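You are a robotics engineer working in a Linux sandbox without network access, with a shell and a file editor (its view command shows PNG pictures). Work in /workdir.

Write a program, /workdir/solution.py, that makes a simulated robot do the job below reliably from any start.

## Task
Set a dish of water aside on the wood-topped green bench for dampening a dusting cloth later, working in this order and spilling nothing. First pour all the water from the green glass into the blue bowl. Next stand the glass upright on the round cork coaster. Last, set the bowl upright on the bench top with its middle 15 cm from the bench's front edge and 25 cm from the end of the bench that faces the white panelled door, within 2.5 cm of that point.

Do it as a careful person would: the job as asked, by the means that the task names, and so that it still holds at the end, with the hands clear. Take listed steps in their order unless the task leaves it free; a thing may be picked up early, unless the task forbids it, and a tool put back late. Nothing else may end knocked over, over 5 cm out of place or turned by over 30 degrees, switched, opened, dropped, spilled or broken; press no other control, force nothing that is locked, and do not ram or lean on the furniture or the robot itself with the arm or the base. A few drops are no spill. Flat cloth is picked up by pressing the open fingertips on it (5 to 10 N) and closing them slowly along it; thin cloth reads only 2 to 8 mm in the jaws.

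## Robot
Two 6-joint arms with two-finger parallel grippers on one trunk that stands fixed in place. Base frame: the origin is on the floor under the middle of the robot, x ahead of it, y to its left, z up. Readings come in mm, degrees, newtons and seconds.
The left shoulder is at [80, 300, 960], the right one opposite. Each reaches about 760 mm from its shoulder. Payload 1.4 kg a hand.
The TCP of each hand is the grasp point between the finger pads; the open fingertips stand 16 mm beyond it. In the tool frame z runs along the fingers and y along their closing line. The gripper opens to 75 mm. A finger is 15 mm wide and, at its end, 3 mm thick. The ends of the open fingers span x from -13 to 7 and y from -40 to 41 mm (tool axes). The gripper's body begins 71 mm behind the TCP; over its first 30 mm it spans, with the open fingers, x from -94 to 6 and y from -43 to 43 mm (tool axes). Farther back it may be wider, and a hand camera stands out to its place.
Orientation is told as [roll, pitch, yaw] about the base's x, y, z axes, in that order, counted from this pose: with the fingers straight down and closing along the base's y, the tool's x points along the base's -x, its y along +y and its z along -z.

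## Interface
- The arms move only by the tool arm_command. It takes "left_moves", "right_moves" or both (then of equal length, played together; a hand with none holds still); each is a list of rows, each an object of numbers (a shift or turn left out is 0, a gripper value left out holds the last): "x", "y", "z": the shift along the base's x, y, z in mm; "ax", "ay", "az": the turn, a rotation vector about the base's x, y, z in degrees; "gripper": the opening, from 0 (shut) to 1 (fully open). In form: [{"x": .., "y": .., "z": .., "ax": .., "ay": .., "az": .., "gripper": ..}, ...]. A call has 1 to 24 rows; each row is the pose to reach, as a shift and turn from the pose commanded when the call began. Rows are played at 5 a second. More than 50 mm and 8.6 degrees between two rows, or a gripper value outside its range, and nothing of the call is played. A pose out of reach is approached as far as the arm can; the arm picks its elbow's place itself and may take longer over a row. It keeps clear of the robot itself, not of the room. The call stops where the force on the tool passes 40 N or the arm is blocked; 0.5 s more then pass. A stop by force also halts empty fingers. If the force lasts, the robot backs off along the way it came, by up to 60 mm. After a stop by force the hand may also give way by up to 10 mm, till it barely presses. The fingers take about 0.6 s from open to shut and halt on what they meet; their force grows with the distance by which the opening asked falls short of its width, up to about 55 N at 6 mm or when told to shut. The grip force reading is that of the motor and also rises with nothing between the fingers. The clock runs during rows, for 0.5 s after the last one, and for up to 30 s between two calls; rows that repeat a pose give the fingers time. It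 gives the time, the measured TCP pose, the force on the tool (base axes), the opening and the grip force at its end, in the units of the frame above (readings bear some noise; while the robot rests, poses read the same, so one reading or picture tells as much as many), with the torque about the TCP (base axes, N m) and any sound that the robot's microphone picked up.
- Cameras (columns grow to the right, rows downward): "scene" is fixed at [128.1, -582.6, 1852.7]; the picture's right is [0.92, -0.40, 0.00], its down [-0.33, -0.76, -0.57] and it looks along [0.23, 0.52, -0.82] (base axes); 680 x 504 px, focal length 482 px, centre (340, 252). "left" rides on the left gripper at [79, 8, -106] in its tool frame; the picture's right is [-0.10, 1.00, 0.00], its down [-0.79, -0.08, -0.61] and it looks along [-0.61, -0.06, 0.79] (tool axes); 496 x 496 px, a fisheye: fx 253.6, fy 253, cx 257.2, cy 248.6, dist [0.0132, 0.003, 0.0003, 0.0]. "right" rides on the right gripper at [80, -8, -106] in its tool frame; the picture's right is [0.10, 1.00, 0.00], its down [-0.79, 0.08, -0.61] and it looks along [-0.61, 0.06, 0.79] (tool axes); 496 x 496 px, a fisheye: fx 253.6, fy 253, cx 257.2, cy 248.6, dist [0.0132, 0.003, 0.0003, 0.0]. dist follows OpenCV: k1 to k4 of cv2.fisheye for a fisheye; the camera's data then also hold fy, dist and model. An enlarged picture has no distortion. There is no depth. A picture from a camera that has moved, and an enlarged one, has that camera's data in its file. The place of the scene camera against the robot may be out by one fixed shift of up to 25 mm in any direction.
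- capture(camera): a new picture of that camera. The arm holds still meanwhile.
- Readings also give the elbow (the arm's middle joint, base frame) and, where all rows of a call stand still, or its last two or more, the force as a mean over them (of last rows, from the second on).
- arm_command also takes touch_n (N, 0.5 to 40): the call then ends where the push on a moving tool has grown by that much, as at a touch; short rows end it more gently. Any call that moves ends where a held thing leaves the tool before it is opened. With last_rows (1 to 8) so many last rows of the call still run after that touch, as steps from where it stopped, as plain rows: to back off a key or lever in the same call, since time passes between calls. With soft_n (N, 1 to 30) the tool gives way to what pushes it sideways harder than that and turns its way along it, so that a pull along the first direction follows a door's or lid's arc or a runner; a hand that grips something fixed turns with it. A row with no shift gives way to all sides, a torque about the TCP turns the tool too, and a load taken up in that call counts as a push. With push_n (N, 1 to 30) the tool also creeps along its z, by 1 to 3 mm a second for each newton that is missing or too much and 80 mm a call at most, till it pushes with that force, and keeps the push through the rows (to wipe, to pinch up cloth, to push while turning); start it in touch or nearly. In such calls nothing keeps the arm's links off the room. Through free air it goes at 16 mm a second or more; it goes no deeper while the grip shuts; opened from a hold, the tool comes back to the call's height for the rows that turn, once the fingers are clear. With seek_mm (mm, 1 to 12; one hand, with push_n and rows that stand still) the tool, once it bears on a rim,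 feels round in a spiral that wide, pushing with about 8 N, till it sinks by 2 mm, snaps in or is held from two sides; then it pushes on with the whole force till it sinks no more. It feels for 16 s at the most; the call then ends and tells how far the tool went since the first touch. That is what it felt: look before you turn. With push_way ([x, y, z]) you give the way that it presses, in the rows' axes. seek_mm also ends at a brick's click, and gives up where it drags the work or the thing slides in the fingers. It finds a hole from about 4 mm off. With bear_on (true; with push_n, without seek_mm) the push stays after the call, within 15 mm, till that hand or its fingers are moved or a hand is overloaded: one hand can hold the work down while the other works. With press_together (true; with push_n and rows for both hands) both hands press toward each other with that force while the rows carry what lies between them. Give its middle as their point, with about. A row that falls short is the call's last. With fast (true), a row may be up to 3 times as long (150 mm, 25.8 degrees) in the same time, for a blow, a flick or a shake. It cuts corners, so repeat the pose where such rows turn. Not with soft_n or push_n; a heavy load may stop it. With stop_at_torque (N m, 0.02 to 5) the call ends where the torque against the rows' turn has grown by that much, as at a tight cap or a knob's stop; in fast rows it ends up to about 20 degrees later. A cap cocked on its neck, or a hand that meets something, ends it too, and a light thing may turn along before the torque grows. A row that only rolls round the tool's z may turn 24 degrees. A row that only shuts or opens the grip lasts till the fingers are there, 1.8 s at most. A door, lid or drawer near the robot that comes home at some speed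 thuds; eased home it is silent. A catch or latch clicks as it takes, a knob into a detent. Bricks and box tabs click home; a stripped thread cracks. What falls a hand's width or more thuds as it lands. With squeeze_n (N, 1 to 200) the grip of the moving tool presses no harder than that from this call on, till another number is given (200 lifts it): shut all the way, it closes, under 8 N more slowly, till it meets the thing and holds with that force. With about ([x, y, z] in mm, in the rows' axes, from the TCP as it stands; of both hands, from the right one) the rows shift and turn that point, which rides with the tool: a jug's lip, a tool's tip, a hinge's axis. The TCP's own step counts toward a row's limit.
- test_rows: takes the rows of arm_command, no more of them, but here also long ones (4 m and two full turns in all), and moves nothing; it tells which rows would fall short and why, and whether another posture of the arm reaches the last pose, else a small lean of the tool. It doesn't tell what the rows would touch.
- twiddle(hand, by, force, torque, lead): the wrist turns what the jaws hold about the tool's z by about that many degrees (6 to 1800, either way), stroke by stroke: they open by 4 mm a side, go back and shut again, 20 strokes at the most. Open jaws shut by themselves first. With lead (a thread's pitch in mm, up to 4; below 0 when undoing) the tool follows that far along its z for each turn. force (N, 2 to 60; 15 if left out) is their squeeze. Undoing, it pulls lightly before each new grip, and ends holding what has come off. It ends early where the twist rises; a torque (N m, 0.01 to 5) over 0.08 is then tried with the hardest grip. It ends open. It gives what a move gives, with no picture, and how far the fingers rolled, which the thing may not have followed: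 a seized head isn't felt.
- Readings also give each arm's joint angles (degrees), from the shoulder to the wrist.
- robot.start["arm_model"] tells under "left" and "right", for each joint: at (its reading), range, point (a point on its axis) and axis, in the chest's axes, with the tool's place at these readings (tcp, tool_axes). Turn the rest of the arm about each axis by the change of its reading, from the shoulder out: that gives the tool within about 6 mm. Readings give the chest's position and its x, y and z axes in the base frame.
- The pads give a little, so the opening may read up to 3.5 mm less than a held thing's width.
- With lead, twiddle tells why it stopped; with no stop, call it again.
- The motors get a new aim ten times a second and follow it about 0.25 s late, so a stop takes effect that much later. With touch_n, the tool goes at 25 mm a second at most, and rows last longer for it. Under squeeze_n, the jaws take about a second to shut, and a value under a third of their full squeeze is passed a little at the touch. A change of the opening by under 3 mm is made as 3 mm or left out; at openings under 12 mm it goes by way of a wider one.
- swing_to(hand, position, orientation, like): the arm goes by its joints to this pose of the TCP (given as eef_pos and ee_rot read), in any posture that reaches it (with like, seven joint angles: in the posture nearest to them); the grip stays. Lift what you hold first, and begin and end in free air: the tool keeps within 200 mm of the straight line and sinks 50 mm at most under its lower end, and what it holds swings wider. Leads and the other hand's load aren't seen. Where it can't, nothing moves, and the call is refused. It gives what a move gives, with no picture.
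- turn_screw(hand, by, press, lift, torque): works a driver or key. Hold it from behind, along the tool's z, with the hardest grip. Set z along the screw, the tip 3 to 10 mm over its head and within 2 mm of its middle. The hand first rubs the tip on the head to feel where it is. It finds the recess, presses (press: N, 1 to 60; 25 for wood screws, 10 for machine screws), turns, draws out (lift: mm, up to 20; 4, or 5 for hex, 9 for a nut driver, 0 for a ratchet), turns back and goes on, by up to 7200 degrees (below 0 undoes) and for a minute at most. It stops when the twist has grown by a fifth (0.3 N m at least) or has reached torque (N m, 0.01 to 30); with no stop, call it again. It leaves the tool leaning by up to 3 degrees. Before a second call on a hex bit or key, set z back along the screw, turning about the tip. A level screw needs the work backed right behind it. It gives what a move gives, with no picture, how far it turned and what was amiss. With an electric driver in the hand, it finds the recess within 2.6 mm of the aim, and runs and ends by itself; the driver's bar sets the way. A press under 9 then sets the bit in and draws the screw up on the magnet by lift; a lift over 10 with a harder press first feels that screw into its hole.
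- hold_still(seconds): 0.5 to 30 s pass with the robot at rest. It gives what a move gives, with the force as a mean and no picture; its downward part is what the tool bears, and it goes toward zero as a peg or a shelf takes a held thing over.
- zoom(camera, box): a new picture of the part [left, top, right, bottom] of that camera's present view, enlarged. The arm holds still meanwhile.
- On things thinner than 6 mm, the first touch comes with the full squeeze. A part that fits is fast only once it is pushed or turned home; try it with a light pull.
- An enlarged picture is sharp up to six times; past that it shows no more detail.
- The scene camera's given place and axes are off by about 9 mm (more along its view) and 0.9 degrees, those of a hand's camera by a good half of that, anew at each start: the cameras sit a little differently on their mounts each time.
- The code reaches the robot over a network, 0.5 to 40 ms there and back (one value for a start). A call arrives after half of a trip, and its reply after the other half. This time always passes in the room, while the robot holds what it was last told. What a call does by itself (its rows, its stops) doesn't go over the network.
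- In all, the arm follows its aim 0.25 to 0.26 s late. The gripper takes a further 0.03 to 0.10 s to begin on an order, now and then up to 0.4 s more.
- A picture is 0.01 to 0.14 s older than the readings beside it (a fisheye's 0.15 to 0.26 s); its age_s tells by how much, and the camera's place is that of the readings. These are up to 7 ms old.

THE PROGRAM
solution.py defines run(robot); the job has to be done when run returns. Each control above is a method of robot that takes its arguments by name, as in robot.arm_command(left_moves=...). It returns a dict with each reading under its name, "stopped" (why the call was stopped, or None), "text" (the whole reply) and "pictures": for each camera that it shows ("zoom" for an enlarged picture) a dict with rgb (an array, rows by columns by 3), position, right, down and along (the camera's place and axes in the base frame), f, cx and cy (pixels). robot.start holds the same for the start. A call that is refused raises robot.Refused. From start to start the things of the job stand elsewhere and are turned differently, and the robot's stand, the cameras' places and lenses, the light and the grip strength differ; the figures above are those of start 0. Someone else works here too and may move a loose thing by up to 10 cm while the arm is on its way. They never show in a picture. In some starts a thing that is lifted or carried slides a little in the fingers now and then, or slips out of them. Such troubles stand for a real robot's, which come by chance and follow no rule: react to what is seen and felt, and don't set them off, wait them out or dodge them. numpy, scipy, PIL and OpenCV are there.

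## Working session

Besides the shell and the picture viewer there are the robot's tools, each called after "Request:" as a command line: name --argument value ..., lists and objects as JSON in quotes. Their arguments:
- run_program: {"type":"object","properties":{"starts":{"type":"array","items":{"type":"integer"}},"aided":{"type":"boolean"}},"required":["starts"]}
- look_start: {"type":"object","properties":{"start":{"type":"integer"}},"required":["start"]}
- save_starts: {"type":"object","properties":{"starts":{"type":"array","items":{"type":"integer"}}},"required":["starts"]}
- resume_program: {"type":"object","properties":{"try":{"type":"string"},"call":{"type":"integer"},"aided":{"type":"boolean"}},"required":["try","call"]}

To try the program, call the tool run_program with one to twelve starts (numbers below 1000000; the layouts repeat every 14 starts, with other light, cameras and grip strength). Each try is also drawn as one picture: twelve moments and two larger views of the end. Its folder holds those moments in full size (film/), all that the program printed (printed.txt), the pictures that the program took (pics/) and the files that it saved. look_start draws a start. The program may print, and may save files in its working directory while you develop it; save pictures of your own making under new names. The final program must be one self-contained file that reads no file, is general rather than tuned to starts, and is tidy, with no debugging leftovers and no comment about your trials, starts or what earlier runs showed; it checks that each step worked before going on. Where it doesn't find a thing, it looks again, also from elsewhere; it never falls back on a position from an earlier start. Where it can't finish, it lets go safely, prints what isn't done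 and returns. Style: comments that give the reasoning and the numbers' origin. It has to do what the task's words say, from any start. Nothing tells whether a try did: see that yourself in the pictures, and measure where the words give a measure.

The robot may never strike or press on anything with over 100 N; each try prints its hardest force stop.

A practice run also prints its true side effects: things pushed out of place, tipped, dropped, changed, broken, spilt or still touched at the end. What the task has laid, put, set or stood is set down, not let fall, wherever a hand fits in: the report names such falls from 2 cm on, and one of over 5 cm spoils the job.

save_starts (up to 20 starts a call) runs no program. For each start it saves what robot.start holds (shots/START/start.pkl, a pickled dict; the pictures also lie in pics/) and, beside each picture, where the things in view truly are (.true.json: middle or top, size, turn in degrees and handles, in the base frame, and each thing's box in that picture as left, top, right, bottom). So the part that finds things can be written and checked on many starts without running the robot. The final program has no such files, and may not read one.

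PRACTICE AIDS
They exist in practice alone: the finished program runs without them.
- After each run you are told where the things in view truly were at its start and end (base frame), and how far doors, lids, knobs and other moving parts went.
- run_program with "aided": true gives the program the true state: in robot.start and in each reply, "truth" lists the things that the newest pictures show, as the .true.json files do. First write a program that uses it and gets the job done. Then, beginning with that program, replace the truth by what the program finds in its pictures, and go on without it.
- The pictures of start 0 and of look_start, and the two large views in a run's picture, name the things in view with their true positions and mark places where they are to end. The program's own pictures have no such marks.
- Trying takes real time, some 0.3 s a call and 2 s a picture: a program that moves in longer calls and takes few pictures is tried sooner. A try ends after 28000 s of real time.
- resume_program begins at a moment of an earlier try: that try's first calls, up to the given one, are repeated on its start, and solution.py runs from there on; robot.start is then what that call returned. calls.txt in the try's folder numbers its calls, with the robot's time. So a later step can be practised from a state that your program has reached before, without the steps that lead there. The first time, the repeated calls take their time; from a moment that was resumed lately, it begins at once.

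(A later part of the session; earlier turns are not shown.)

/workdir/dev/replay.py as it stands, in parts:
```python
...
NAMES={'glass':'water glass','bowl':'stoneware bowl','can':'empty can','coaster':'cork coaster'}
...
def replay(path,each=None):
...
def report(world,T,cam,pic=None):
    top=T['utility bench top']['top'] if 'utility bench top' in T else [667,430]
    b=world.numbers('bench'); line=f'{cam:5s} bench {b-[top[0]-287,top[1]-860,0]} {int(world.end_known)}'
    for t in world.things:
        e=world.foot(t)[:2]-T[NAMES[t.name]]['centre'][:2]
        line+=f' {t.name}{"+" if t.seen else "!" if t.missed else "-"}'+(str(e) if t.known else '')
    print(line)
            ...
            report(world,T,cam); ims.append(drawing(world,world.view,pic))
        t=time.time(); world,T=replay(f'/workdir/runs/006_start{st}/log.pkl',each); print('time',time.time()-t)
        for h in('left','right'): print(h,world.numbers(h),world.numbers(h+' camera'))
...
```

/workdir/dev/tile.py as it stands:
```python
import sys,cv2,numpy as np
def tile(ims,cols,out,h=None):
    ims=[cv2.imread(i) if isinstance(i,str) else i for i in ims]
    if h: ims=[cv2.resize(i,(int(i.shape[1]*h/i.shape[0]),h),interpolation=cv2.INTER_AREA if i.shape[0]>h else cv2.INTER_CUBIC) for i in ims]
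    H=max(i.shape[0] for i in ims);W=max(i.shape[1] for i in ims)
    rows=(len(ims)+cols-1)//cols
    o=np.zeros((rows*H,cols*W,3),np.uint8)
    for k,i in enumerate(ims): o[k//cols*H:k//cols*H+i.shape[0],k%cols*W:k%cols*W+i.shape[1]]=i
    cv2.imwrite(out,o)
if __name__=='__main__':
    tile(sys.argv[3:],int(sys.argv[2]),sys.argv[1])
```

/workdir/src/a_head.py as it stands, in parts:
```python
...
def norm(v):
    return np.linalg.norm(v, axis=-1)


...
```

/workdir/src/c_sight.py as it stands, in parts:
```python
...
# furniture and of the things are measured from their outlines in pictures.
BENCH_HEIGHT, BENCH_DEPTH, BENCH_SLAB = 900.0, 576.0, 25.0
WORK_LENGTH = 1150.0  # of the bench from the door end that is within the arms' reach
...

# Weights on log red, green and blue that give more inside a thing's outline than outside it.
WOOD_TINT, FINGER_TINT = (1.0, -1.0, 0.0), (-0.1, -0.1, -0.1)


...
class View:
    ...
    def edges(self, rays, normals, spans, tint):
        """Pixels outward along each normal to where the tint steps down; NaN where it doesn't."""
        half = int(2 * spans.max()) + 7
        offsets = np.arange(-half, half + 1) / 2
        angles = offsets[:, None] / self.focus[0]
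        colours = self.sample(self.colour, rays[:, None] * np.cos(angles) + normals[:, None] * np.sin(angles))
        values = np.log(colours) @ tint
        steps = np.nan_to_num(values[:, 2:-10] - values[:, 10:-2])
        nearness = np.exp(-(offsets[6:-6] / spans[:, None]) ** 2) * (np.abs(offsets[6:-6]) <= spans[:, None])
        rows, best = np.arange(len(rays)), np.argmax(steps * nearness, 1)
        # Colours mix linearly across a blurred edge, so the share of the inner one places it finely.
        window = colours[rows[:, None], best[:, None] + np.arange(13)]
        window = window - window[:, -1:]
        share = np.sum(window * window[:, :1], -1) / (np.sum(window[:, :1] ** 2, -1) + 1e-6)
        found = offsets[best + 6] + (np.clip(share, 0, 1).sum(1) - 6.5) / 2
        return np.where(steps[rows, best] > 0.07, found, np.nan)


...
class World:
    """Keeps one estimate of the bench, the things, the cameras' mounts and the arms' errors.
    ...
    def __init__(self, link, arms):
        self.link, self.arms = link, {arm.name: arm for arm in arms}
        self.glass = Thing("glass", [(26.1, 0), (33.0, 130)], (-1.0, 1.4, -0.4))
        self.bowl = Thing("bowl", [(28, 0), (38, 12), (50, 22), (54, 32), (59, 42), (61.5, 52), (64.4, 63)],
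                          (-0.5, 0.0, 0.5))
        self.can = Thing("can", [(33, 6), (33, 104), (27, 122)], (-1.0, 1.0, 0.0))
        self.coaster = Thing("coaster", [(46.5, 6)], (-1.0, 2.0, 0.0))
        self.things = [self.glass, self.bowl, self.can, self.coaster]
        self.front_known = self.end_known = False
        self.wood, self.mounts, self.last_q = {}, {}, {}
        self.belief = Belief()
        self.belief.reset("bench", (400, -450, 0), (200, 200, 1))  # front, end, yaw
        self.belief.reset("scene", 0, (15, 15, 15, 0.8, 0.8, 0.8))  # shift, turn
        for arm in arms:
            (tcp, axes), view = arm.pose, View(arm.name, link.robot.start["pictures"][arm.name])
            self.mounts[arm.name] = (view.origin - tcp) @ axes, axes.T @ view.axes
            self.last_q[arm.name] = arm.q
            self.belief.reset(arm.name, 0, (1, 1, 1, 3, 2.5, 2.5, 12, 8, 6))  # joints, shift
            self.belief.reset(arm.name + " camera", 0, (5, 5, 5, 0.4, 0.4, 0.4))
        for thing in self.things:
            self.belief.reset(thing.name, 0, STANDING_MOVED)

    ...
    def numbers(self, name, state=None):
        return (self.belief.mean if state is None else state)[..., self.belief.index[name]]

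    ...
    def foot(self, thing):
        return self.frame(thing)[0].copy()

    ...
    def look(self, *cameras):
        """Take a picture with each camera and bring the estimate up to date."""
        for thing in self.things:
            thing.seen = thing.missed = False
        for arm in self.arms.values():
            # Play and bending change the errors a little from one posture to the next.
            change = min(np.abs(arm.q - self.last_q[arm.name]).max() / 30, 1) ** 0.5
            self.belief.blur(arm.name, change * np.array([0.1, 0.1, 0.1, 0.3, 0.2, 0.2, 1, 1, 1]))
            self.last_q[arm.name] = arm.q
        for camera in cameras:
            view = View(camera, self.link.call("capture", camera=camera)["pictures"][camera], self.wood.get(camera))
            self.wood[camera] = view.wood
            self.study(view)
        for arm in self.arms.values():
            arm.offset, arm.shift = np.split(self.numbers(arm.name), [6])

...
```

```bash
cd /workdir; python - <<'EOF'
s=open('src/c_sight.py').read()
s=s.replace("900.0, 576.0, 25.0","900.0, 576.5, 30.0")
s=s.replace('''# Weights on log red, green and blue that give more inside a thing's outline than outside it.
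WOOD_TINT, FINGER_TINT = (1.0, -1.0, 0.0), (-0.1, -0.1, -0.1)
''','''# A tint is a set of weights on log red, green and blue that gives more inside an outline than
# outside it, and the pixels by which the blurred edge then reads too far in.
WOOD_TINT, FINGER_TINT = ((1.0, -1.0, 0.0), -0.4), ((-0.1, -0.1, -0.1), 0.0)
''')
s=s.replace('''[(26.1, 0), (33.0, 130)], (-1.0, 1.4, -0.4))''','''[(27.7, -1), (33.9, 131)], ((-1.0, 1.4, -0.4), -0.9))''')
s=s.replace('''[(28, 0), (38, 12), (50, 22), (54, 32), (59, 42), (61.5, 52), (64.4, 63)],
                          (-0.5, 0.0, 0.5))''','''[(29, 0), (42, 12), (54, 22), (57, 32), (65.2, 63)], ((-0.5, 0.0, 0.5), -0.45))''')
s=s.replace('''[(33, 6), (33, 104), (27, 122)], (-1.0, 1.0, 0.0))''','''[(31.6, 7), (32.7, 105), (26.7, 123)], ((-1.0, 1.0, 0.0), 0.0))''')
s=s.replace('''[(46.5, 6)], (-1.0, 2.0, 0.0))''','''[(48, 5.5)], ((-1.0, 2.0, 0.0), -0.5))''')
s=s.replace("values = np.log(colours) @ tint","values = np.log(colours) @ tint[0]")
s=s.replace("(np.clip(share, 0, 1).sum(1) - 6.5) / 2\n","(np.clip(share, 0, 1).sum(1) - 6.5) / 2 - tint[1]\n")
s=s.replace("(1, 1, 1, 3, 2.5, 2.5, 12, 8, 6)","(0.7, 0.6, 0.7, 3, 2, 2.5, 12, 6, 5)")
s=s.replace("[0.1, 0.1, 0.1, 0.3, 0.2, 0.2, 1, 1, 1]","[0.05, 0.05, 0.05, 0.15, 0.15, 0.15, 0.5, 0.5, 0.5]")
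s=s.replace("and the pixels by which the blurred edge then reads too far in.","and the pixels by which the blurred edge then reads too far in.").replace("), -0.4), ((-0.1","), 0.4), ((-0.1").replace("-0.4), -0.9))","-0.4), 0.9))").replace("0.5), -0.45))","0.5), 0.45))").replace("0.0), -0.5))","0.0), 0.5))").replace("/ 2 - tint[1]","/ 2 + tint[1]")
open('src/c_sight.py','w').write(s)
EOF
grep -n "tint\|TINT" src/c_sight.py | head -30
cd dev; cat > r3.py <<'EOF'
from replay import *
import sys
orig=World.search
rec=[]
def search(self,view,thing,prior):
    self.debug=None; kn=thing.known; r=orig(self,view,thing,prior)
    if self.debug is not None: rec.append((thing.name,view.camera,kn,self.debug))
    return r
World.search=search
for st in sys.argv[1:]:
    k=[0]
    def each(world,T,cam,pic):
        E={t.name:world.foot(t)[:2]-T[NAMES[t.name]]['centre'][:2] for t in world.things if t.known}
        m=np.median(list(E.values()),0)
        for name,c,kn,(feet,score,share) in rec:
            d=norm(feet[:,:2]-m-T[NAMES[name]]['centre'][:2]); near=d<20; far=d>45; j=np.argmax(score*far); b=np.argmax(score)
            print('S',st,k[0],cam,name,int(kn),'true %.2f share %.2f false %.2f share %.2f at %d best %d err %.1f'%(score[near].max(initial=-1),share[np.argmin(d)],score[j],share[j],d[j],d[b],norm(E[name]-m) if name in E else -1))
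        rec.clear(); k[0]+=1
    world,T=replay(f'/workdir/runs/006_start{st}/log.pkl',each)
    top=T['utility bench top']['top']; m=np.mean([world.foot(t)[:2]-T[NAMES[t.name]]['centre'][:2] for t in world.things],0)
    print('G',st,m,'bench',world.numbers('bench')-[top[0]-290+m[0],top[1]-860+m[1],0],[world.foot(t)[:2]-T[NAMES[t.name]]['centre'][:2]-m for t in world.things])
EOF
export OMP_NUM_THREADS=1 OPENBLAS_NUM_THREADS=1; (python r3.py 1 2 3 4 5 6 > ../tmp/o1.txt 2>&1 & python r3.py 7 8 9 10 12 13 > ../tmp/o2.txt 2>&1; wait); cat ../tmp/o1.txt ../tmp/o2.txt > ../tmp/o.txt; grep -v ^S ../tmp/o.txt; awk '$1=="S" && ($18>6 || ($8<0.55 && $10>0.8) || ($12>0.4 && $12>$8-0.08))' ../tmp/o.txt | cut -c3- | head -120
```

```text
15:# A tint is a set of weights on log red, green and blue that gives more inside an outline than
17:WOOD_TINT, FINGER_TINT = ((1.0, -1.0, 0.0), 0.4), ((-0.1, -0.1, -0.1), 0.0)
23:    def __init__(self, name, rings, tint):
24:        self.name, self.rings, self.tint = name, np.array(rings, float), tint
121:    def edges(self, rays, normals, spans, tint):
122:        """Pixels outward along each normal to where the tint steps down; NaN where it doesn't."""
127:        values = np.log(colours) @ tint[0]
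135:        found = offsets[best + 6] + (np.clip(share, 0, 1).sum(1) - 6.5) / 2 + tint[1]
431:        """Edges to look for: body, points and directions in its frame, a point inside it, tint."""
443:            yield "bench", np.linspace(start, stop, 40), stop - start, np.array([BENCH_DEPTH / 2, 500, 0]), WOOD_TINT
449:                       np.array([-8.0, 44, -25]) * mirror, FINGER_TINT)
452:            yield (thing, *thing.outline((eye - foot) @ axes), thing.rings[:, 1].mean() * UP, thing.tint)
463:            for body, points, directions, inside, tint in self.outlines(view, things):
472:                offsets = view.edges(rays[0], normals, np.clip(3 * unsure, 3, 40), tint)
G 1 [-1.2 -2.2] bench [0.4 0.3 0. ] [array([-0.7,  0.1]), array([ 0.7, -0.1]), array([ 0. , -0.1]), array([-0. ,  0.2])]
G 2 [-4.   2.8] bench [3.6 1.  0.3] [array([ 0.2, -0.3]), array([1.1, 0.4]), array([-0.8, -0.8]), array([-0.5,  0.7])]
G 3 [-7.6 -8.1] bench [-1.   2.  -0.1] [array([ 0.1, -0.9]), array([-0.7,  0.1]), array([ 0.4, -0.8]), array([0.1, 1.6])]
G 4 [-6.4  4. ] bench [ 6.8 -6.6  0.1] [array([ 5.6, -5.1]), array([ 7.2, -5.5]), array([ 5.5, -5. ]), array([-18.2,  15.6])]
G 5 [-0.7 -0.8] bench [3.2 1.3 0.2] [array([ 0.2, -0.1]), array([1.1, 0.2]), array([-0.2, -0.6]), array([-1.1,  0.5])]
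G 6 [-2.4 -1.5] bench [-1.4  1.  -0.2] [array([-0.4,  0.1]), array([-0.3, -0.3]), array([1.4, 0.5]), array([-0.7, -0.3])]
G 7 [3.9 0. ] bench [3.3 0.3 0.2] [array([-0.2, -0.7]), array([1.5, 0.5]), array([-0.3, -0.3]), array([-1. ,  0.5])]
G 8 [ 1.3 -3.1] bench [-0.4  2.2 -0. ] [array([-0.3,  0.8]), array([-0.1,  1.5]), array([0.7, 0.3]), array([-0.2, -2.6])]
G 9 [ 1.9 -1.6] bench [ 1.  -0.1  0.2] [array([-0.9,  0.4]), array([0.4, 0.2]), array([-1.1, -0.6]), array([1.6, 0.1])]
G 10 [-8.6  1. ] bench [ 6.5 -0.8  0.4] [array([ 0.8, -0.7]), array([ 2., -0.]), array([-1.3, -0.7]), array([-1.5,  1.4])]
G 12 [ 3.  -1.2] bench [ 1.8 -0.1  0.1] [array([ 0.9, -0.3]), array([1.1, 0.1]), array([-0.1, -0.1]), array([-1.8,  0.3])]
G 13 [-8.6 -6.4] bench [ 1.3  3.3 -0. ] [array([ 0.3, -0.8]), array([0.3, 1.3]), array([ 0.5, -0.7]), array([-1. ,  0.2])]
1 0 scene glass 0 true 1.00 share 1.00 false 0.30 share 1.00 at 54 best 14 err 0.6
1 0 scene bowl 0 true 1.00 share 1.00 false 0.58 share 1.00 at 604 best 12 err 1.2
1 0 scene can 0 true 0.61 share 0.71 false 0.31 share 0.62 at 439 best 14 err 4.0
1 0 scene coaster 0 true 1.00 share 1.00 false 0.59 share 0.50 at 260 best 14 err 0.9
1 2 left bowl 1 true 0.94 share 1.00 false 0.33 share 1.00 at 52 best 9 err 0.9
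1 3 left glass 1 true 1.00 share 1.00 false 0.40 share 1.00 at 71 best 7 err 1.0
1 3 left bowl 1 true 0.95 share 0.71 false 0.37 share 0.54 at 46 best 15 err 0.5
1 3 left coaster 1 true 0.95 share 1.00 false 0.46 share 0.75 at 128 best 7 err 0.4
1 4 left bowl 1 true 0.90 share 1.00 false 0.27 share 1.00 at 46 best 11 err 0.4
1 4 left can 1 true 0.75 share 0.88 false 0.62 share 0.71 at 62 best 8 err 0.6
1 5 left glass 1 true 1.00 share 1.00 false 0.55 share 1.00 at 46 best 7 err 1.0
1 5 left can 1 true 0.17 share 0.21 false 0.17 share 0.12 at 46 best 28 err 0.3
1 6 left glass 1 true 1.00 share 0.71 false 0.46 share 0.58 at 49 best 8 err 1.0
1 6 left bowl 1 true 0.96 share 1.00 false 0.23 share 0.75 at 46 best 8 err 0.3
1 6 left can 1 true 0.00 share 0.00 false 0.00 share 0.00 at 121 best 121 err 0.4
1 6 left coaster 1 true 0.00 share 0.00 false 0.00 share 0.00 at 126 best 126 err 0.3
1 7 left glass 1 true 0.56 share 0.25 false 0.27 share 0.62 at 120 best 10 err 0.6
1 7 left bowl 1 true 0.00 share 0.00 false 0.00 share 0.00 at 125 best 125 err 0.7
1 7 left can 1 true 0.75 share 1.00 false 0.49 share 0.79 at 62 best 8 err 0.2
1 7 left coaster 1 true 0.83 share 0.42 false 0.41 share 0.33 at 102 best 7 err 0.2
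1 8 left can 1 true 0.77 share 1.00 false 0.32 share 1.00 at 81 best 7 err 0.1
1 9 right glass 1 true 1.00 share 0.54 false 0.63 share 0.54 at 50 best 18 err 0.2
1 10 right glass 1 true 0.96 share 0.54 false 0.62 share 0.54 at 54 best 17 err 0.6
1 10 right bowl 1 true 0.91 share 1.00 false 0.28 share 1.00 at 48 best 11 err 0.8
1 10 right can 1 true 0.00 share 0.00 false 0.08 share 0.50 at 120 best 120 err 0.1
1 11 right glass 1 true 0.97 share 0.54 false 0.68 share 0.54 at 63 best 10 err 0.8
1 11 right bowl 1 true 0.95 share 1.00 false 0.33 share 1.00 at 48 best 7 err 0.6
1 11 right can 1 true 0.68 share 1.00 false 0.53 share 1.00 at 104 best 8 err 0.1
1 11 right coaster 1 true 0.72 share 1.00 false 0.54 share 0.50 at 93 best 8 err 0.2
1 12 right bowl 1 true 0.85 share 1.00 false 0.31 share 1.00 at 47 best 7 err 0.7
1 13 right glass 1 true 0.99 share 0.54 false 0.63 share 0.54 at 51 best 17 err 0.7
1 13 right bowl 1 true 0.90 share 1.00 false 0.32 share 1.00 at 51 best 7 err 0.8
2 0 scene glass 0 true 0.99 share 1.00 false 0.33 share 1.00 at 58 best 7 err 2.1
2 0 scene bowl 0 true 1.00 share 1.00 false 0.54 share 1.00 at 641 best 17 err 2.0
2 0 scene can 0 true 0.75 share 0.83 false 0.76 share 0.71 at 58 best 58 err 73.3
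2 0 scene coaster 0 true 0.96 share 1.00 false 0.60 share 0.58 at 249 best 10 err 2.6
2 1 scene glass 1 true 0.00 share 0.00 false 0.05 share 0.50 at 128 best 128 err 2.2
2 1 scene bowl 1 true 0.49 share 0.25 false 0.14 share 0.21 at 50 best 8 err 2.0
2 1 scene can 1 true 0.49 share 0.54 false 0.66 share 0.46 at 65 best 65 err 75.1
2 2 left bowl 1 true 0.95 share 0.75 false 0.31 share 0.88 at 52 best 14 err 0.3
2 3 left glass 1 true 0.07 share 0.00 false 0.28 share 0.25 at 126 best 126 err 0.3
2 3 left bowl 1 true 0.34 share 0.00 false 0.07 share 0.33 at 47 best 15 err 0.2
2 3 left can 1 true 0.76 share 1.00 false 0.41 share 1.00 at 59 best 9 err 0.7
2 3 left coaster 1 true 0.81 share 0.50 false 0.24 share 0.71 at 46 best 7 err 0.8
2 4 left glass 1 true 0.76 share 0.46 false 0.20 share 0.96 at 96 best 8 err 0.2
2 4 left bowl 1 true 0.96 share 1.00 false 0.24 share 0.62 at 46 best 7 err 0.8
2 4 left can 1 true 0.28 share 0.25 false 0.31 share 0.54 at 57 best 57 err 0.8
2 5 left glass 1 true 0.44 share 0.46 false 0.33 share 0.42 at 46 best 35 err 0.2
2 5 left bowl 1 true 0.97 share 0.62 false 0.33 share 0.50 at 81 best 18 err 1.0
2 5 left can 1 true 0.00 share 0.00 false 0.00 share 0.00 at 126 best 126 err 0.9
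2 6 left glass 1 true 0.00 share 0.00 false 0.01 share 0.42 at 118 best 118 err 0.2
2 6 left can 1 true 0.00 share 0.00 false 0.00 share 0.00 at 126 best 126 err 1.0
2 6 left coaster 1 true 0.00 share 0.00 false 0.00 share 0.00 at 128 best 128 err 0.2
2 7 left glass 1 true 0.00 share 0.00 false 0.00 share 0.00 at 55 best 55 err 0.3
2 7 left bowl 1 true 0.00 share 0.00 false 0.00 share 0.00 at 124 best 124 err 1.4
2 7 left can 1 true 0.45 share 0.46 false 0.21 share 0.29 at 58 best 7 err 1.0
2 8 left bowl 1 true 0.96 share 0.75 false 0.37 share 0.83 at 48 best 11 err 1.3
2 8 left can 1 true 0.77 share 1.00 false 0.56 share 0.71 at 66 best 8 err 1.2
2 9 right bowl 1 true 0.88 share 1.00 false 0.29 share 1.00 at 49 best 13 err 1.0
2 9 right can 1 true 0.14 share 0.21 false 0.35 share 0.21 at 96 best 96 err 1.0
2 10 right glass 1 true 0.00 share 0.00 false 0.16 share 0.54 at 110 best 110 err 0.5
2 10 right bowl 1 true 0.96 share 1.00 false 0.25 share 0.67 at 51 best 8 err 1.2
2 10 right can 1 true 0.00 share 0.00 false 0.03 share 0.33 at 119 best 119 err 1.2
2 11 right can 1 true 0.36 share 0.46 false 0.43 share 0.33 at 84 best 84 err 1.1
2 12 right glass 1 true 0.99 share 0.83 false 0.36 share 0.83 at 48 best 15 err 0.4
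2 12 right bowl 1 true 0.93 share 1.00 false 0.27 share 1.00 at 48 best 12 err 1.1
2 12 right can 1 true 0.68 share 0.75 false 0.67 share 0.71 at 74 best 1 err 1.1
2 13 right glass 1 true 0.99 share 0.75 false 0.41 share 0.71 at 50 best 8 err 0.5
2 13 right bowl 1 true 0.86 share 1.00 false 0.29 share 1.00 at 48 best 12 err 1.3
2 13 right can 1 true 0.15 share 0.21 false 0.35 share 0.21 at 97 best 97 err 1.1
3 0 scene glass 0 true 0.93 share 1.00 false 0.36 share 1.00 at 46 best 13 err 1.7
3 0 scene can 0 true 0.60 share 0.71 false 0.70 share 0.46 at 60 best 60 err 66.2
3 1 scene glass 1 true 0.89 share 1.00 false 0.35 share 0.79 at 59 best 12 err 1.7
3 1 scene bowl 1 true 0.84 share 1.00 false 0.35 share 1.00 at 46 best 9 err 1.7
3 1 scene can 1 true 0.63 share 0.71 false 0.71 share 0.46 at 58 best 58 err 66.2
3 2 left bowl 1 true 0.90 share 1.00 false 0.35 share 1.00 at 45 best 12 err 1.3
3 2 left can 1 true 0.35 share 0.12 false 0.21 share 0.12 at 46 best 15 err 66.8
3 3 left glass 1 true 1.00 share 1.00 false 0.30 share 1.00 at 52 best 14 err 1.3
3 3 left bowl 1 true 0.94 share 0.71 false 0.30 share 0.54 at 53 best 10 err 2.1
3 4 left glass 1 true 0.00 share 0.00 false 0.16 share 0.46 at 88 best 88 err 1.1
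3 4 left can 1 true 0.00 share 0.00 false 0.03 share 0.38 at 125 best 125 err 1.8
3 5 left glass 1 true 0.00 share 0.00 false 0.02 share 0.12 at 76 best 76 err 1.1
3 5 left bowl 1 true 0.93 share 1.00 false 0.33 share 1.00 at 45 best 9 err 1.3
3 5 left can 1 true 0.00 share 0.00 false 0.00 share 0.00 at 123 best 123 err 1.7
3 6 left glass 1 true 0.00 share 0.00 false 0.00 share 0.00 at 125 best 125 err 1.1
3 6 left can 1 true 0.00 share 0.00 false 0.00 share 0.00 at 123 best 123 err 1.8
3 6 left coaster 1 true 0.00 share 0.00 false 0.00 share 0.00 at 129 best 129 err 1.7
3 7 left glass 1 true 0.98 share 1.00 false 0.48 share 0.71 at 45 best 16 err 0.9
3 7 left bowl 1 true 0.00 share 0.00 false 0.00 share 0.00 at 126 best 126 err 1.4
3 7 left can 1 true 0.55 share 0.46 false 0.58 share 0.50 at 63 best 63 err 1.5
3 7 left coaster 1 true 0.81 share 1.00 false 0.47 share 1.00 at 118 best 7 err 1.6
3 8 left glass 1 true 0.93 share 0.83 false 0.37 share 0.67 at 52 best 7 err 0.9
3 8 left bowl 1 true 0.90 share 1.00 false 0.33 share 1.00 at 45 best 9 err 1.4
3 8 left can 1 true 0.28 share 0.00 false 0.07 share 0.12 at 55 best 17 err 1.4
3 8 left coaster 1 true 0.91 share 1.00 false 0.49 share 1.00 at 105 best 7 err 1.5
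3 9 right glass 1 true 0.00 share 0.00 false 0.03 share 0.62 at 84 best 84 err 0.3
3 9 right can 1 true 0.00 share 0.00 false 0.26 share 0.50 at 96 best 96 err 0.4
3 9 right coaster 1 true 0.53 share 1.00 false 0.46 share 1.00 at 104 best 4 err 1.4
3 10 right glass 1 true 0.00 share 0.00 false 0.00 share 0.00 at 126 best 126 err 0.5
3 10 right bowl 1 true 0.95 share 1.00 false 0.33 share 0.71 at 57 best 11 err 1.1
3 10 right can 1 true 0.00 share 0.00 false 0.00 share 0.00 at 125 best 125 err 0.8
3 11 right can 1 true 0.05 share 0.00 false 0.20 share 1.00 at 112 best 112 err 0.5
3 11 right coaster 1 true 0.49 share 1.00 false 0.49 share 1.00 at 114 best 114 err 83.4
3 12 right glass 1 true 0.90 share 1.00 false 0.49 share 1.00 at 49 best 8 err 0.7
3 12 right bowl 1 true 0.85 share 1.00 false 0.38 share 1.00 at 45 best 18 err 0.7
3 12 right can 1 true 0.30 share 0.29 false 0.15 share 1.00 at 120 best 28 err 0.8
3 13 right glass 1 true 0.00 share 0.00 false 0.06 share 0.25 at 68 best 68 err 0.5
3 13 right can 1 true 0.00 share 0.00 false 0.27 share 0.50 at 104 best 104 err 0.6
3 13 right coaster 1 true 0.56 share 1.00 false 0.47 share 1.00 at 111 best 9 err 1.9
4 0 scene glass 0 true 0.93 share 0.88 false 0.55 share 0.58 at 55 best 7 err 0.8
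4 0 scene coaster 0 true 0.99 share 1.00 false 0.62 share 1.00 at 139 best 8 err 2.0
4 1 scene glass 1 true 0.96 share 1.00 false 0.33 share 1.00 at 45 best 10 err 0.8
4 1 scene bowl 1 true 0.62 share 0.38 false 0.27 share 0.62 at 52 best 12 err 2.5
4 1 scene can 1 true 0.75 share 1.00 false 0.43 share 1.00 at 56 best 8 err 0.8
4 2 left glass 1 true 0.99 share 1.00 false 0.39 share 1.00 at 52 best 15 err 0.5
4 2 left can 1 true 0.74 share 1.00 false 0.51 share 1.00 at 64 best 8 err 0.5
4 3 left glass 1 true 0.99 share 1.00 false 0.40 share 1.00 at 67 best 7 err 0.3
4 3 left bowl 1 true 0.78 share 0.50 false 0.31 share 0.54 at 94 best 8 err 0.5
4 3 left coaster 1 true 0.34 share 0.33 false 0.42 share 0.25 at 119 best 119 err 1.6
4 4 left bowl 1 true 0.97 share 1.00 false 0.33 share 1.00 at 49 best 7 err 0.4
```

```bash
cd /workdir; ls; ls src dev runs; wc -l src/*.py; cat src/a_head.py src/b_arm.py
```

```text
dev
pics
runs
shots
solution.py
src
start0
tmp
dev:
an1.py
an2.py
an3.py
base.py
cal1.py
cal2.py
e1.py
e2.py
e3.py
e4.py
fing.py
gather.py
kin.py
logger.py
r2.py
r3.py
replay.py
t1.py
t2.py
t3.py
t4.py
t5.py
t6.py
t7.py
t8.py
tile.py

runs:
002_start4
003_start0
004_start0
005_start0
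006_start1
006_start10
006_start12
006_start13
006_start2
006_start3
006_start4
006_start5
006_start6
006_start7
006_start8
006_start9

src:
a_head.py
b_arm.py
c_sight.py
  100 src/a_head.py
  237 src/b_arm.py
  487 src/c_sight.py
  824 total
"""Pour the green glass into the blue bowl, stand the glass on the coaster, set the bowl aside.

The left hand takes the glass from the side and the right hand takes the bowl by its rim.
Things are found by fitting their known outlines to the pictures of all three cameras at
once, and are looked for afresh before every step, since someone may have moved them.
Units: mm, degrees, newtons, in the base frame unless "tool frame" is said.
"""
import math

import cv2
import numpy as np
from scipy.spatial.transform import Rotation

UP = np.array([0.0, 0.0, 1.0])


class GiveUp(Exception):
    """A step cannot be done safely."""


class Interrupted(Exception):
    """A move ended early: the hand met something or lost what it held."""


# ---------------------------------------------------------------- geometry

def norm(v):
    return np.linalg.norm(v, axis=-1)


def unit(v):
    v = np.asarray(v, float)
    return v / norm(v)[..., None]


def turn(vector):
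    """Matrices of rotation vectors."""
    vector = np.radians(np.asarray(vector, float))
    return Rotation.from_rotvec(vector.reshape(-1, 3)).as_matrix().reshape(vector.shape + (3,))


def turn_of(matrix):
    return np.degrees(Rotation.from_matrix(matrix).as_rotvec())


def about(axis, angle):
    """Matrices of turns about the x, y or z axis (0, 1, 2)."""
    angle = np.radians(angle)
    i, j = (axis + 1) % 3, (axis + 2) % 3
    matrix = np.zeros(np.shape(angle) + (3, 3))
    matrix[..., axis, axis] = 1
    matrix[..., i, i] = matrix[..., j, j] = np.cos(angle)
    matrix[..., j, i] = np.sin(angle)
    matrix[..., i, j] = -matrix[..., j, i]
    return matrix


def apply(matrix, vector):
    return (matrix @ np.asarray(vector, float)[..., None])[..., 0]


def placed(origin, axes, points):
    """A body's points in the frame in which its origin and axes are given."""
    return origin[..., None, :] + points @ np.swapaxes(axes, -1, -2)


def heading(azimuth):
    """Level unit vectors."""
    return about(2, azimuth)[..., 0]


def azimuth_of(vector):
    return np.degrees(np.arctan2(vector[..., 1], vector[..., 0]))


def angle_between(a, b):
    return np.degrees(np.arccos(np.clip(np.sum(unit(a) * unit(b), -1), -1, 1)))


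def circle(count):
    return heading(np.arange(count) * 360 / count)


def grid(*values):
    """All combinations, one a row."""
    return np.stack(np.meshgrid(*values, indexing="ij"), -1).reshape(-1, len(values)).astype(float)


def ramp(value, zero, one):
    return np.clip((value - zero) / (one - zero), 0, 1)


FINGERS_DOWN = np.diag([-1.0, 1.0, -1.0])  # the tool's axes at roll = pitch = yaw = 0


def tool_axes(yaw, dip):
    """Fingers toward the azimuth yaw, dip degrees below level, closing level, camera underneath."""
    return about(2, yaw) @ about(1, np.asarray(dip) - 90) @ FINGERS_DOWN


# ---------------------------------------------------------------- the arms

# Link sizes and joint ranges of robot.start["arm_model"]. The joints are counted here as base
# yaw, shoulder, elbow, wrist pitch, wrist swing and roll, with the same signs for both arms.
UPPER_ARM = 264.0
FOREARM = np.array([245.0, 0.0, 60.0])
WRIST_LINK = 74.0
WRIST_TO_TCP = np.array([44.0, 0.0, 166.3])
JOINT_LOW = np.array([-140.0, -88.0, 14.0, -88.0, -88.0, -118.0])  # elbow 14 = stretched straight
JOINT_HIGH = np.array([140.0, 118.0, 175.0, 88.0, 88.0, 118.0])

# How far the joints trail their command: N m per radian under a load, and degrees by friction
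# (about two thirds of the lag read in free moves, so that making up for it never overshoots).
STIFFNESS = np.array([80.0, 80.0, 80.0, 13.5, 11.0, 11.0])
FRICTION = np.array([0.2, 0.35, 0.55, 0.45, 0.3, 0.3])

ROW_MM, ROW_DEGREES, CALL_ROWS = 45.0, 8.0, 24  # just inside the limits of arm_command
JAW_MM = 75.0


class Posture:
    """Forward kinematics of one arm (side +1 left, -1 right) for any number of joint sets."""

    def __init__(self, side, q, shift=0.0):
        yaw, lean, bend, pitch, swing, roll = np.moveaxis(np.asarray(q, float), -1, 0)
        self.side = side
        self.plane = about(2, yaw)
        self.shoulder = np.array([60.0, 300.0 * side, 960.0]) + shift + 20 * self.plane[..., 0]
        self.elbow = self.shoulder + UPPER_ARM * (self.plane @ about(1, lean))[..., 2]
        self.wrist = self.elbow + self.plane @ about(1, lean + bend - 90) @ FOREARM
        self.link = self.plane @ about(1, lean + bend + pitch - 90)
        self.knuckle = self.wrist + WRIST_LINK * self.link[..., 0]
        self.axes = self.link @ about(2, swing) @ tool_axes(0, 0) @ about(2, roll)
        self.tcp = self.knuckle + self.axes @ WRIST_TO_TCP

    def joints(self):
        """A point on each joint's axis, and that axis."""
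        across = self.plane[..., 1]
        points = (self.shoulder - 20 * self.plane[..., 0], self.shoulder, self.elbow, self.wrist,
                  self.knuckle, self.knuckle)
        axes = (self.plane[..., 2], across, across, across, self.link[..., 2], self.axes[..., 2])
        return np.stack(points, -2), np.stack(axes, -2)

    def balls(self, width):
        """Middles and radii of balls that cover the hand (as in hand_balls) and then the arm."""
        hand = hand_balls(self.side, width)
        links = [(self.knuckle + 60 * self.link[..., 2], 45), (self.wrist, 50), (self.elbow, 55)]
        links += [(self.wrist + k / 5 * (self.elbow - self.wrist), 44) for k in range(1, 5)]
        links += [(self.elbow + k / 4 * (self.shoulder - self.elbow), 48) for k in range(1, 5)]
        middles = [placed(self.tcp, self.axes, hand[:, :3]), np.stack([link[0] for link in links], -2)]
        return np.concatenate(middles, -2), np.r_[hand[:, 3], [link[1] for link in links]]


FINGER_BALLS, GRIPPER_BALLS, HAND_BALLS = 14, 27, 32  # the first so many balls of an arm


def hand_balls(side, width):
    """Rows of x, y, z, radius in the tool frame: the given sizes of the gripper, and its looks."""
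    finger = [(-3, 2, 7, 10), (-10, 5, -10, 15), (-8, 10, -32, 16), (-35, 8, -30, 16),
              (-10, 14, -52, 17), (-42, 14, -52, 17), (-80, 14, -55, 17)]
    fingers = [(x, sign * (y + width / 2), z, radius) for sign in (1, -1) for x, y, z, radius in finger]
    rail = [(x, y, -78, 19) for x in (-8, -46, -84) for y in (-32, 0, 32)]
    motor = [(-44, 0, -115, 34), (-44, 0, -145, 34), (-44, 0, -175, 42), (-84, 0, -100, 22)]
    camera = [(x, 4 * side, -124, 12) for x in (5, 25, 45, 65)] + [(88, 8 * side, -120, 17)]
    return np.array(fingers + rail + motor + camera, float)


def joints_for(side, tcp, axes):
    """Inverse kinematics, elbow up; NaN where a pose is too far away."""
    knuckle = tcp - axes @ WRIST_TO_TCP - np.array([60.0, 300.0 * side, 960.0])
    yaw = azimuth_of(knuckle)
    fingers = apply(about(2, -yaw), axes[..., 2])
    swing = np.degrees(np.arcsin(np.clip(fingers[..., 1], -1, 1)))
    dip = np.arctan2(-fingers[..., 2], fingers[..., 0])
    out = norm(knuckle[..., :2]) - WRIST_LINK * np.cos(dip) - 20
    up = knuckle[..., 2] + WRIST_LINK * np.sin(dip)
    span, fore = np.hypot(out, up), norm(FOREARM)
    with np.errstate(invalid="ignore"):
        lift = np.arccos((UPPER_ARM ** 2 + span ** 2 - fore ** 2) / (2 * UPPER_ARM * span))
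        inner = np.arccos((UPPER_ARM ** 2 + fore ** 2 - span ** 2) / (2 * UPPER_ARM * fore))
    lean = 90 - np.degrees(np.arctan2(up, out) + lift)
    bend = 180 + np.degrees(math.atan2(FOREARM[2], FOREARM[0]) - inner)
    unrolled = tool_axes(yaw, np.degrees(dip))[..., 0]
    roll = np.degrees(np.arctan2(-np.sum(unrolled * axes[..., 1], -1), np.sum(unrolled * axes[..., 0], -1)))
    return np.stack(np.broadcast_arrays(yaw, lean, bend, np.degrees(dip) - lean - bend + 90, swing, roll), -1)


def joint_room(q):
    """Degrees to the nearest end of a joint's range; negative for a pose that cannot be taken."""
    return np.nan_to_num(np.minimum(q - JOINT_LOW, JOINT_HIGH - q).min(-1), nan=-99)


def resample(side, path, step_mm, step_degrees):
    """A joint path cut into rows of even pace that start and end gently."""
    path = np.asarray(path, float)
    knots = np.arange(len(path))
    fine = np.linspace(0, knots[-1], 20 * knots[-1] + 1)
    dense = np.stack([np.interp(fine, knots, column) for column in path.T], -1)
    pose = Posture(side, dense)
    shift = norm(np.diff(pose.tcp, axis=0)) / step_mm
    twist = norm(turn_of(pose.axes[1:] @ pose.axes[:-1].transpose(0, 2, 1))) / step_degrees
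    done = np.r_[0, np.cumsum(np.maximum(shift, twist) + 1e-9)]
    count = int(math.ceil(done[-1])) + 2
    pace = np.minimum(np.minimum(np.arange(1, count + 1), np.arange(count, 0, -1)), 3)
    marks = np.cumsum(pace) / pace.sum() * done[-1]
    return np.stack([np.interp(marks, done, column) for column in dense.T], -1)


class Link:
    """The robot, and its newest readings."""

    def __init__(self, robot):
        self.robot = robot
        self.readings = robot.start

    def call(self, name, **arguments):
        reply = getattr(self.robot, name)(**arguments)
        if "left_eef_pos" in reply:
            self.readings = reply
        return reply


class Arm:
    """Moves one arm so that its readings, not just its commands, follow a path of joint angles."""

    def __init__(self, link, name):
        self.link, self.name = link, name
        self.side = 1 if name == "left" else -1
        self.commanded = self.pose
        self.weight = 0.0  # of what the hand carries ...
        self.weight_at = np.zeros(3)  # ... and where it acts, tool frame
        self.trim = np.zeros(6)  # joint lag that the sag model leaves unexplained
        self.offset, self.shift = np.zeros(6), np.zeros(3)  # true against read: joints, and the whole arm

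    @property
    def pose(self):
        readings = self.link.readings
        axes = Rotation.from_euler("xyz", readings[self.name + "_ee_rot"], degrees=True).as_matrix()
        return np.array(readings[self.name + "_eef_pos"], float), axes @ FINGERS_DOWN

    @property
    def q(self):
        angles = np.array(self.link.readings[self.name + "_joint angles"], float)
        mirror = self.side
        return np.array([-mirror * angles[0], angles[1], angles[3], angles[4],
                         mirror * (angles[5] - 90), -mirror * angles[6]])

    @property
    def width(self):
        return self.link.readings[self.name + "_gripper_width"]

    def posture(self, q=None):
        """Where the arm truly is at the joint readings q."""
        return Posture(self.side, (self.q if q is None else q) + self.offset, self.shift)

    def joints_for(self, tcp, axes):
        """The joint readings at which the tool truly has this pose."""
        return joints_for(self.side, tcp - self.shift, axes) - self.offset

    def sag(self, q):
        """Degrees by which each joint gives way per newton carried."""
        pose = Posture(self.side, q)
        points, axes = pose.joints()
        lever = ((pose.tcp + pose.axes @ self.weight_at)[..., None, :] - points) / 1000
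        return np.degrees(np.sum(axes * np.cross(lever, -UP), -1) / STIFFNESS)

    def _command(self, targets, **options):
        """Play commanded joint sets as rows, splitting any step that is too long for one row."""
        poses = [self.commanded]
        for q in np.clip(targets, JOINT_LOW + 0.5, JOINT_HIGH - 0.5):
            pose = Posture(self.side, q)
            tcp, axes = poses[-1]
            shift, twist = pose.tcp - tcp, turn_of(pose.axes @ axes.T)
            parts = int(max(norm(shift) / ROW_MM, norm(twist) / ROW_DEGREES)) + 1
            poses += [(tcp + shift * k / parts, turn(twist * k / parts) @ axes) for k in range(1, parts + 1)]
        for chunk in np.array_split(np.arange(1, len(poses)), math.ceil((len(poses) - 1) / CALL_ROWS)):
            tcp, axes = self.commanded
            rows = [dict(zip(("x", "y", "z", "ax", "ay", "az"),
                             np.r_[poses[k][0] - tcp, turn_of(poses[k][1] @ axes.T)].tolist())) for k in chunk]
            reply = self.link.call("arm_command", **{self.name + "_moves": rows}, **options)
            if reply["stopped"]:
                # The command stays on the rows' line, as far along as the tool got.
                here, facing = self.pose
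                self.commanded = min(poses[chunk[0] - 1:chunk[-1] + 1], key=lambda pose: norm(
                    pose[0] - here) + 3 * norm(turn_of(pose[1] @ facing.T)))
                raise Interrupted(reply["stopped"])
            self.commanded = poses[chunk[-1]]

    def play(self, rows, weight=None, **options):
        """Follow joint sets, one a row, with the weight borne changing evenly to the one given."""
        rows = np.asarray(rows, float)
        weights = np.linspace(self.weight, self.weight if weight is None else weight, len(rows) + 1)[1:]
        self.weight = weights[-1]
        aims = rows - weights[:, None] * self.sag(rows) - self.trim
        # Lead each joint by its friction while it moves, and take the lead off at the end, or
        # the joint would creep on.
        lead, leads = np.zeros(6), []
        for step in np.diff(np.vstack([self.q, rows]), axis=0):
            lead = np.clip(lead + 4 * step, -FRICTION, FRICTION)
            leads.append(lead)
        self._command(np.vstack([aims + leads, aims[-1] + lead, aims[-1]]), **options)

    def miss(self, q):
        """How far the tool is from the pose of q; a degree counts as 2 mm, as at the hand's camera."""
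        pose, (tcp, axes) = Posture(self.side, q), self.pose
        return max(norm(pose.tcp - tcp), 2 * norm(turn_of(pose.axes @ axes.T)))

    def settle(self, q, within):
        for _ in range(3):
            if self.miss(q) <= within:
                return
            self.learn(q)
            self.play([q])

    def learn(self, q):
        """Take the lag behind q into account: first as a wrong weight, the rest joint by joint."""
        lag = np.clip(self.q - q, -4, 4)
        if self.weight:
            sag = self.sag(q)
            extra = float(sag @ lag / (sag @ sag))
            self.weight = max(self.weight + extra, 0.1)
            lag = lag - extra * sag
        self.trim = np.clip(self.trim + 0.8 * lag, -2.5, 2.5)

    def move(self, path, step_mm=30, step_degrees=6, within=None):
        """Go along a joint path from where the arm is."""
        path = np.vstack([self.q, np.reshape(path, (-1, 6))])
        if not self.weight and np.abs(path[-1] - path[0]).max() > 20:
            self.trim = np.zeros(6)
        self.play(resample(self.side, path, step_mm, step_degrees))
        if within:
            self.settle(path[-1], within)

    def grip(self, width, **options):
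        self.link.call("arm_command", **{self.name + "_moves": [{"gripper": width / JAW_MM}] * 2}, **options)
```

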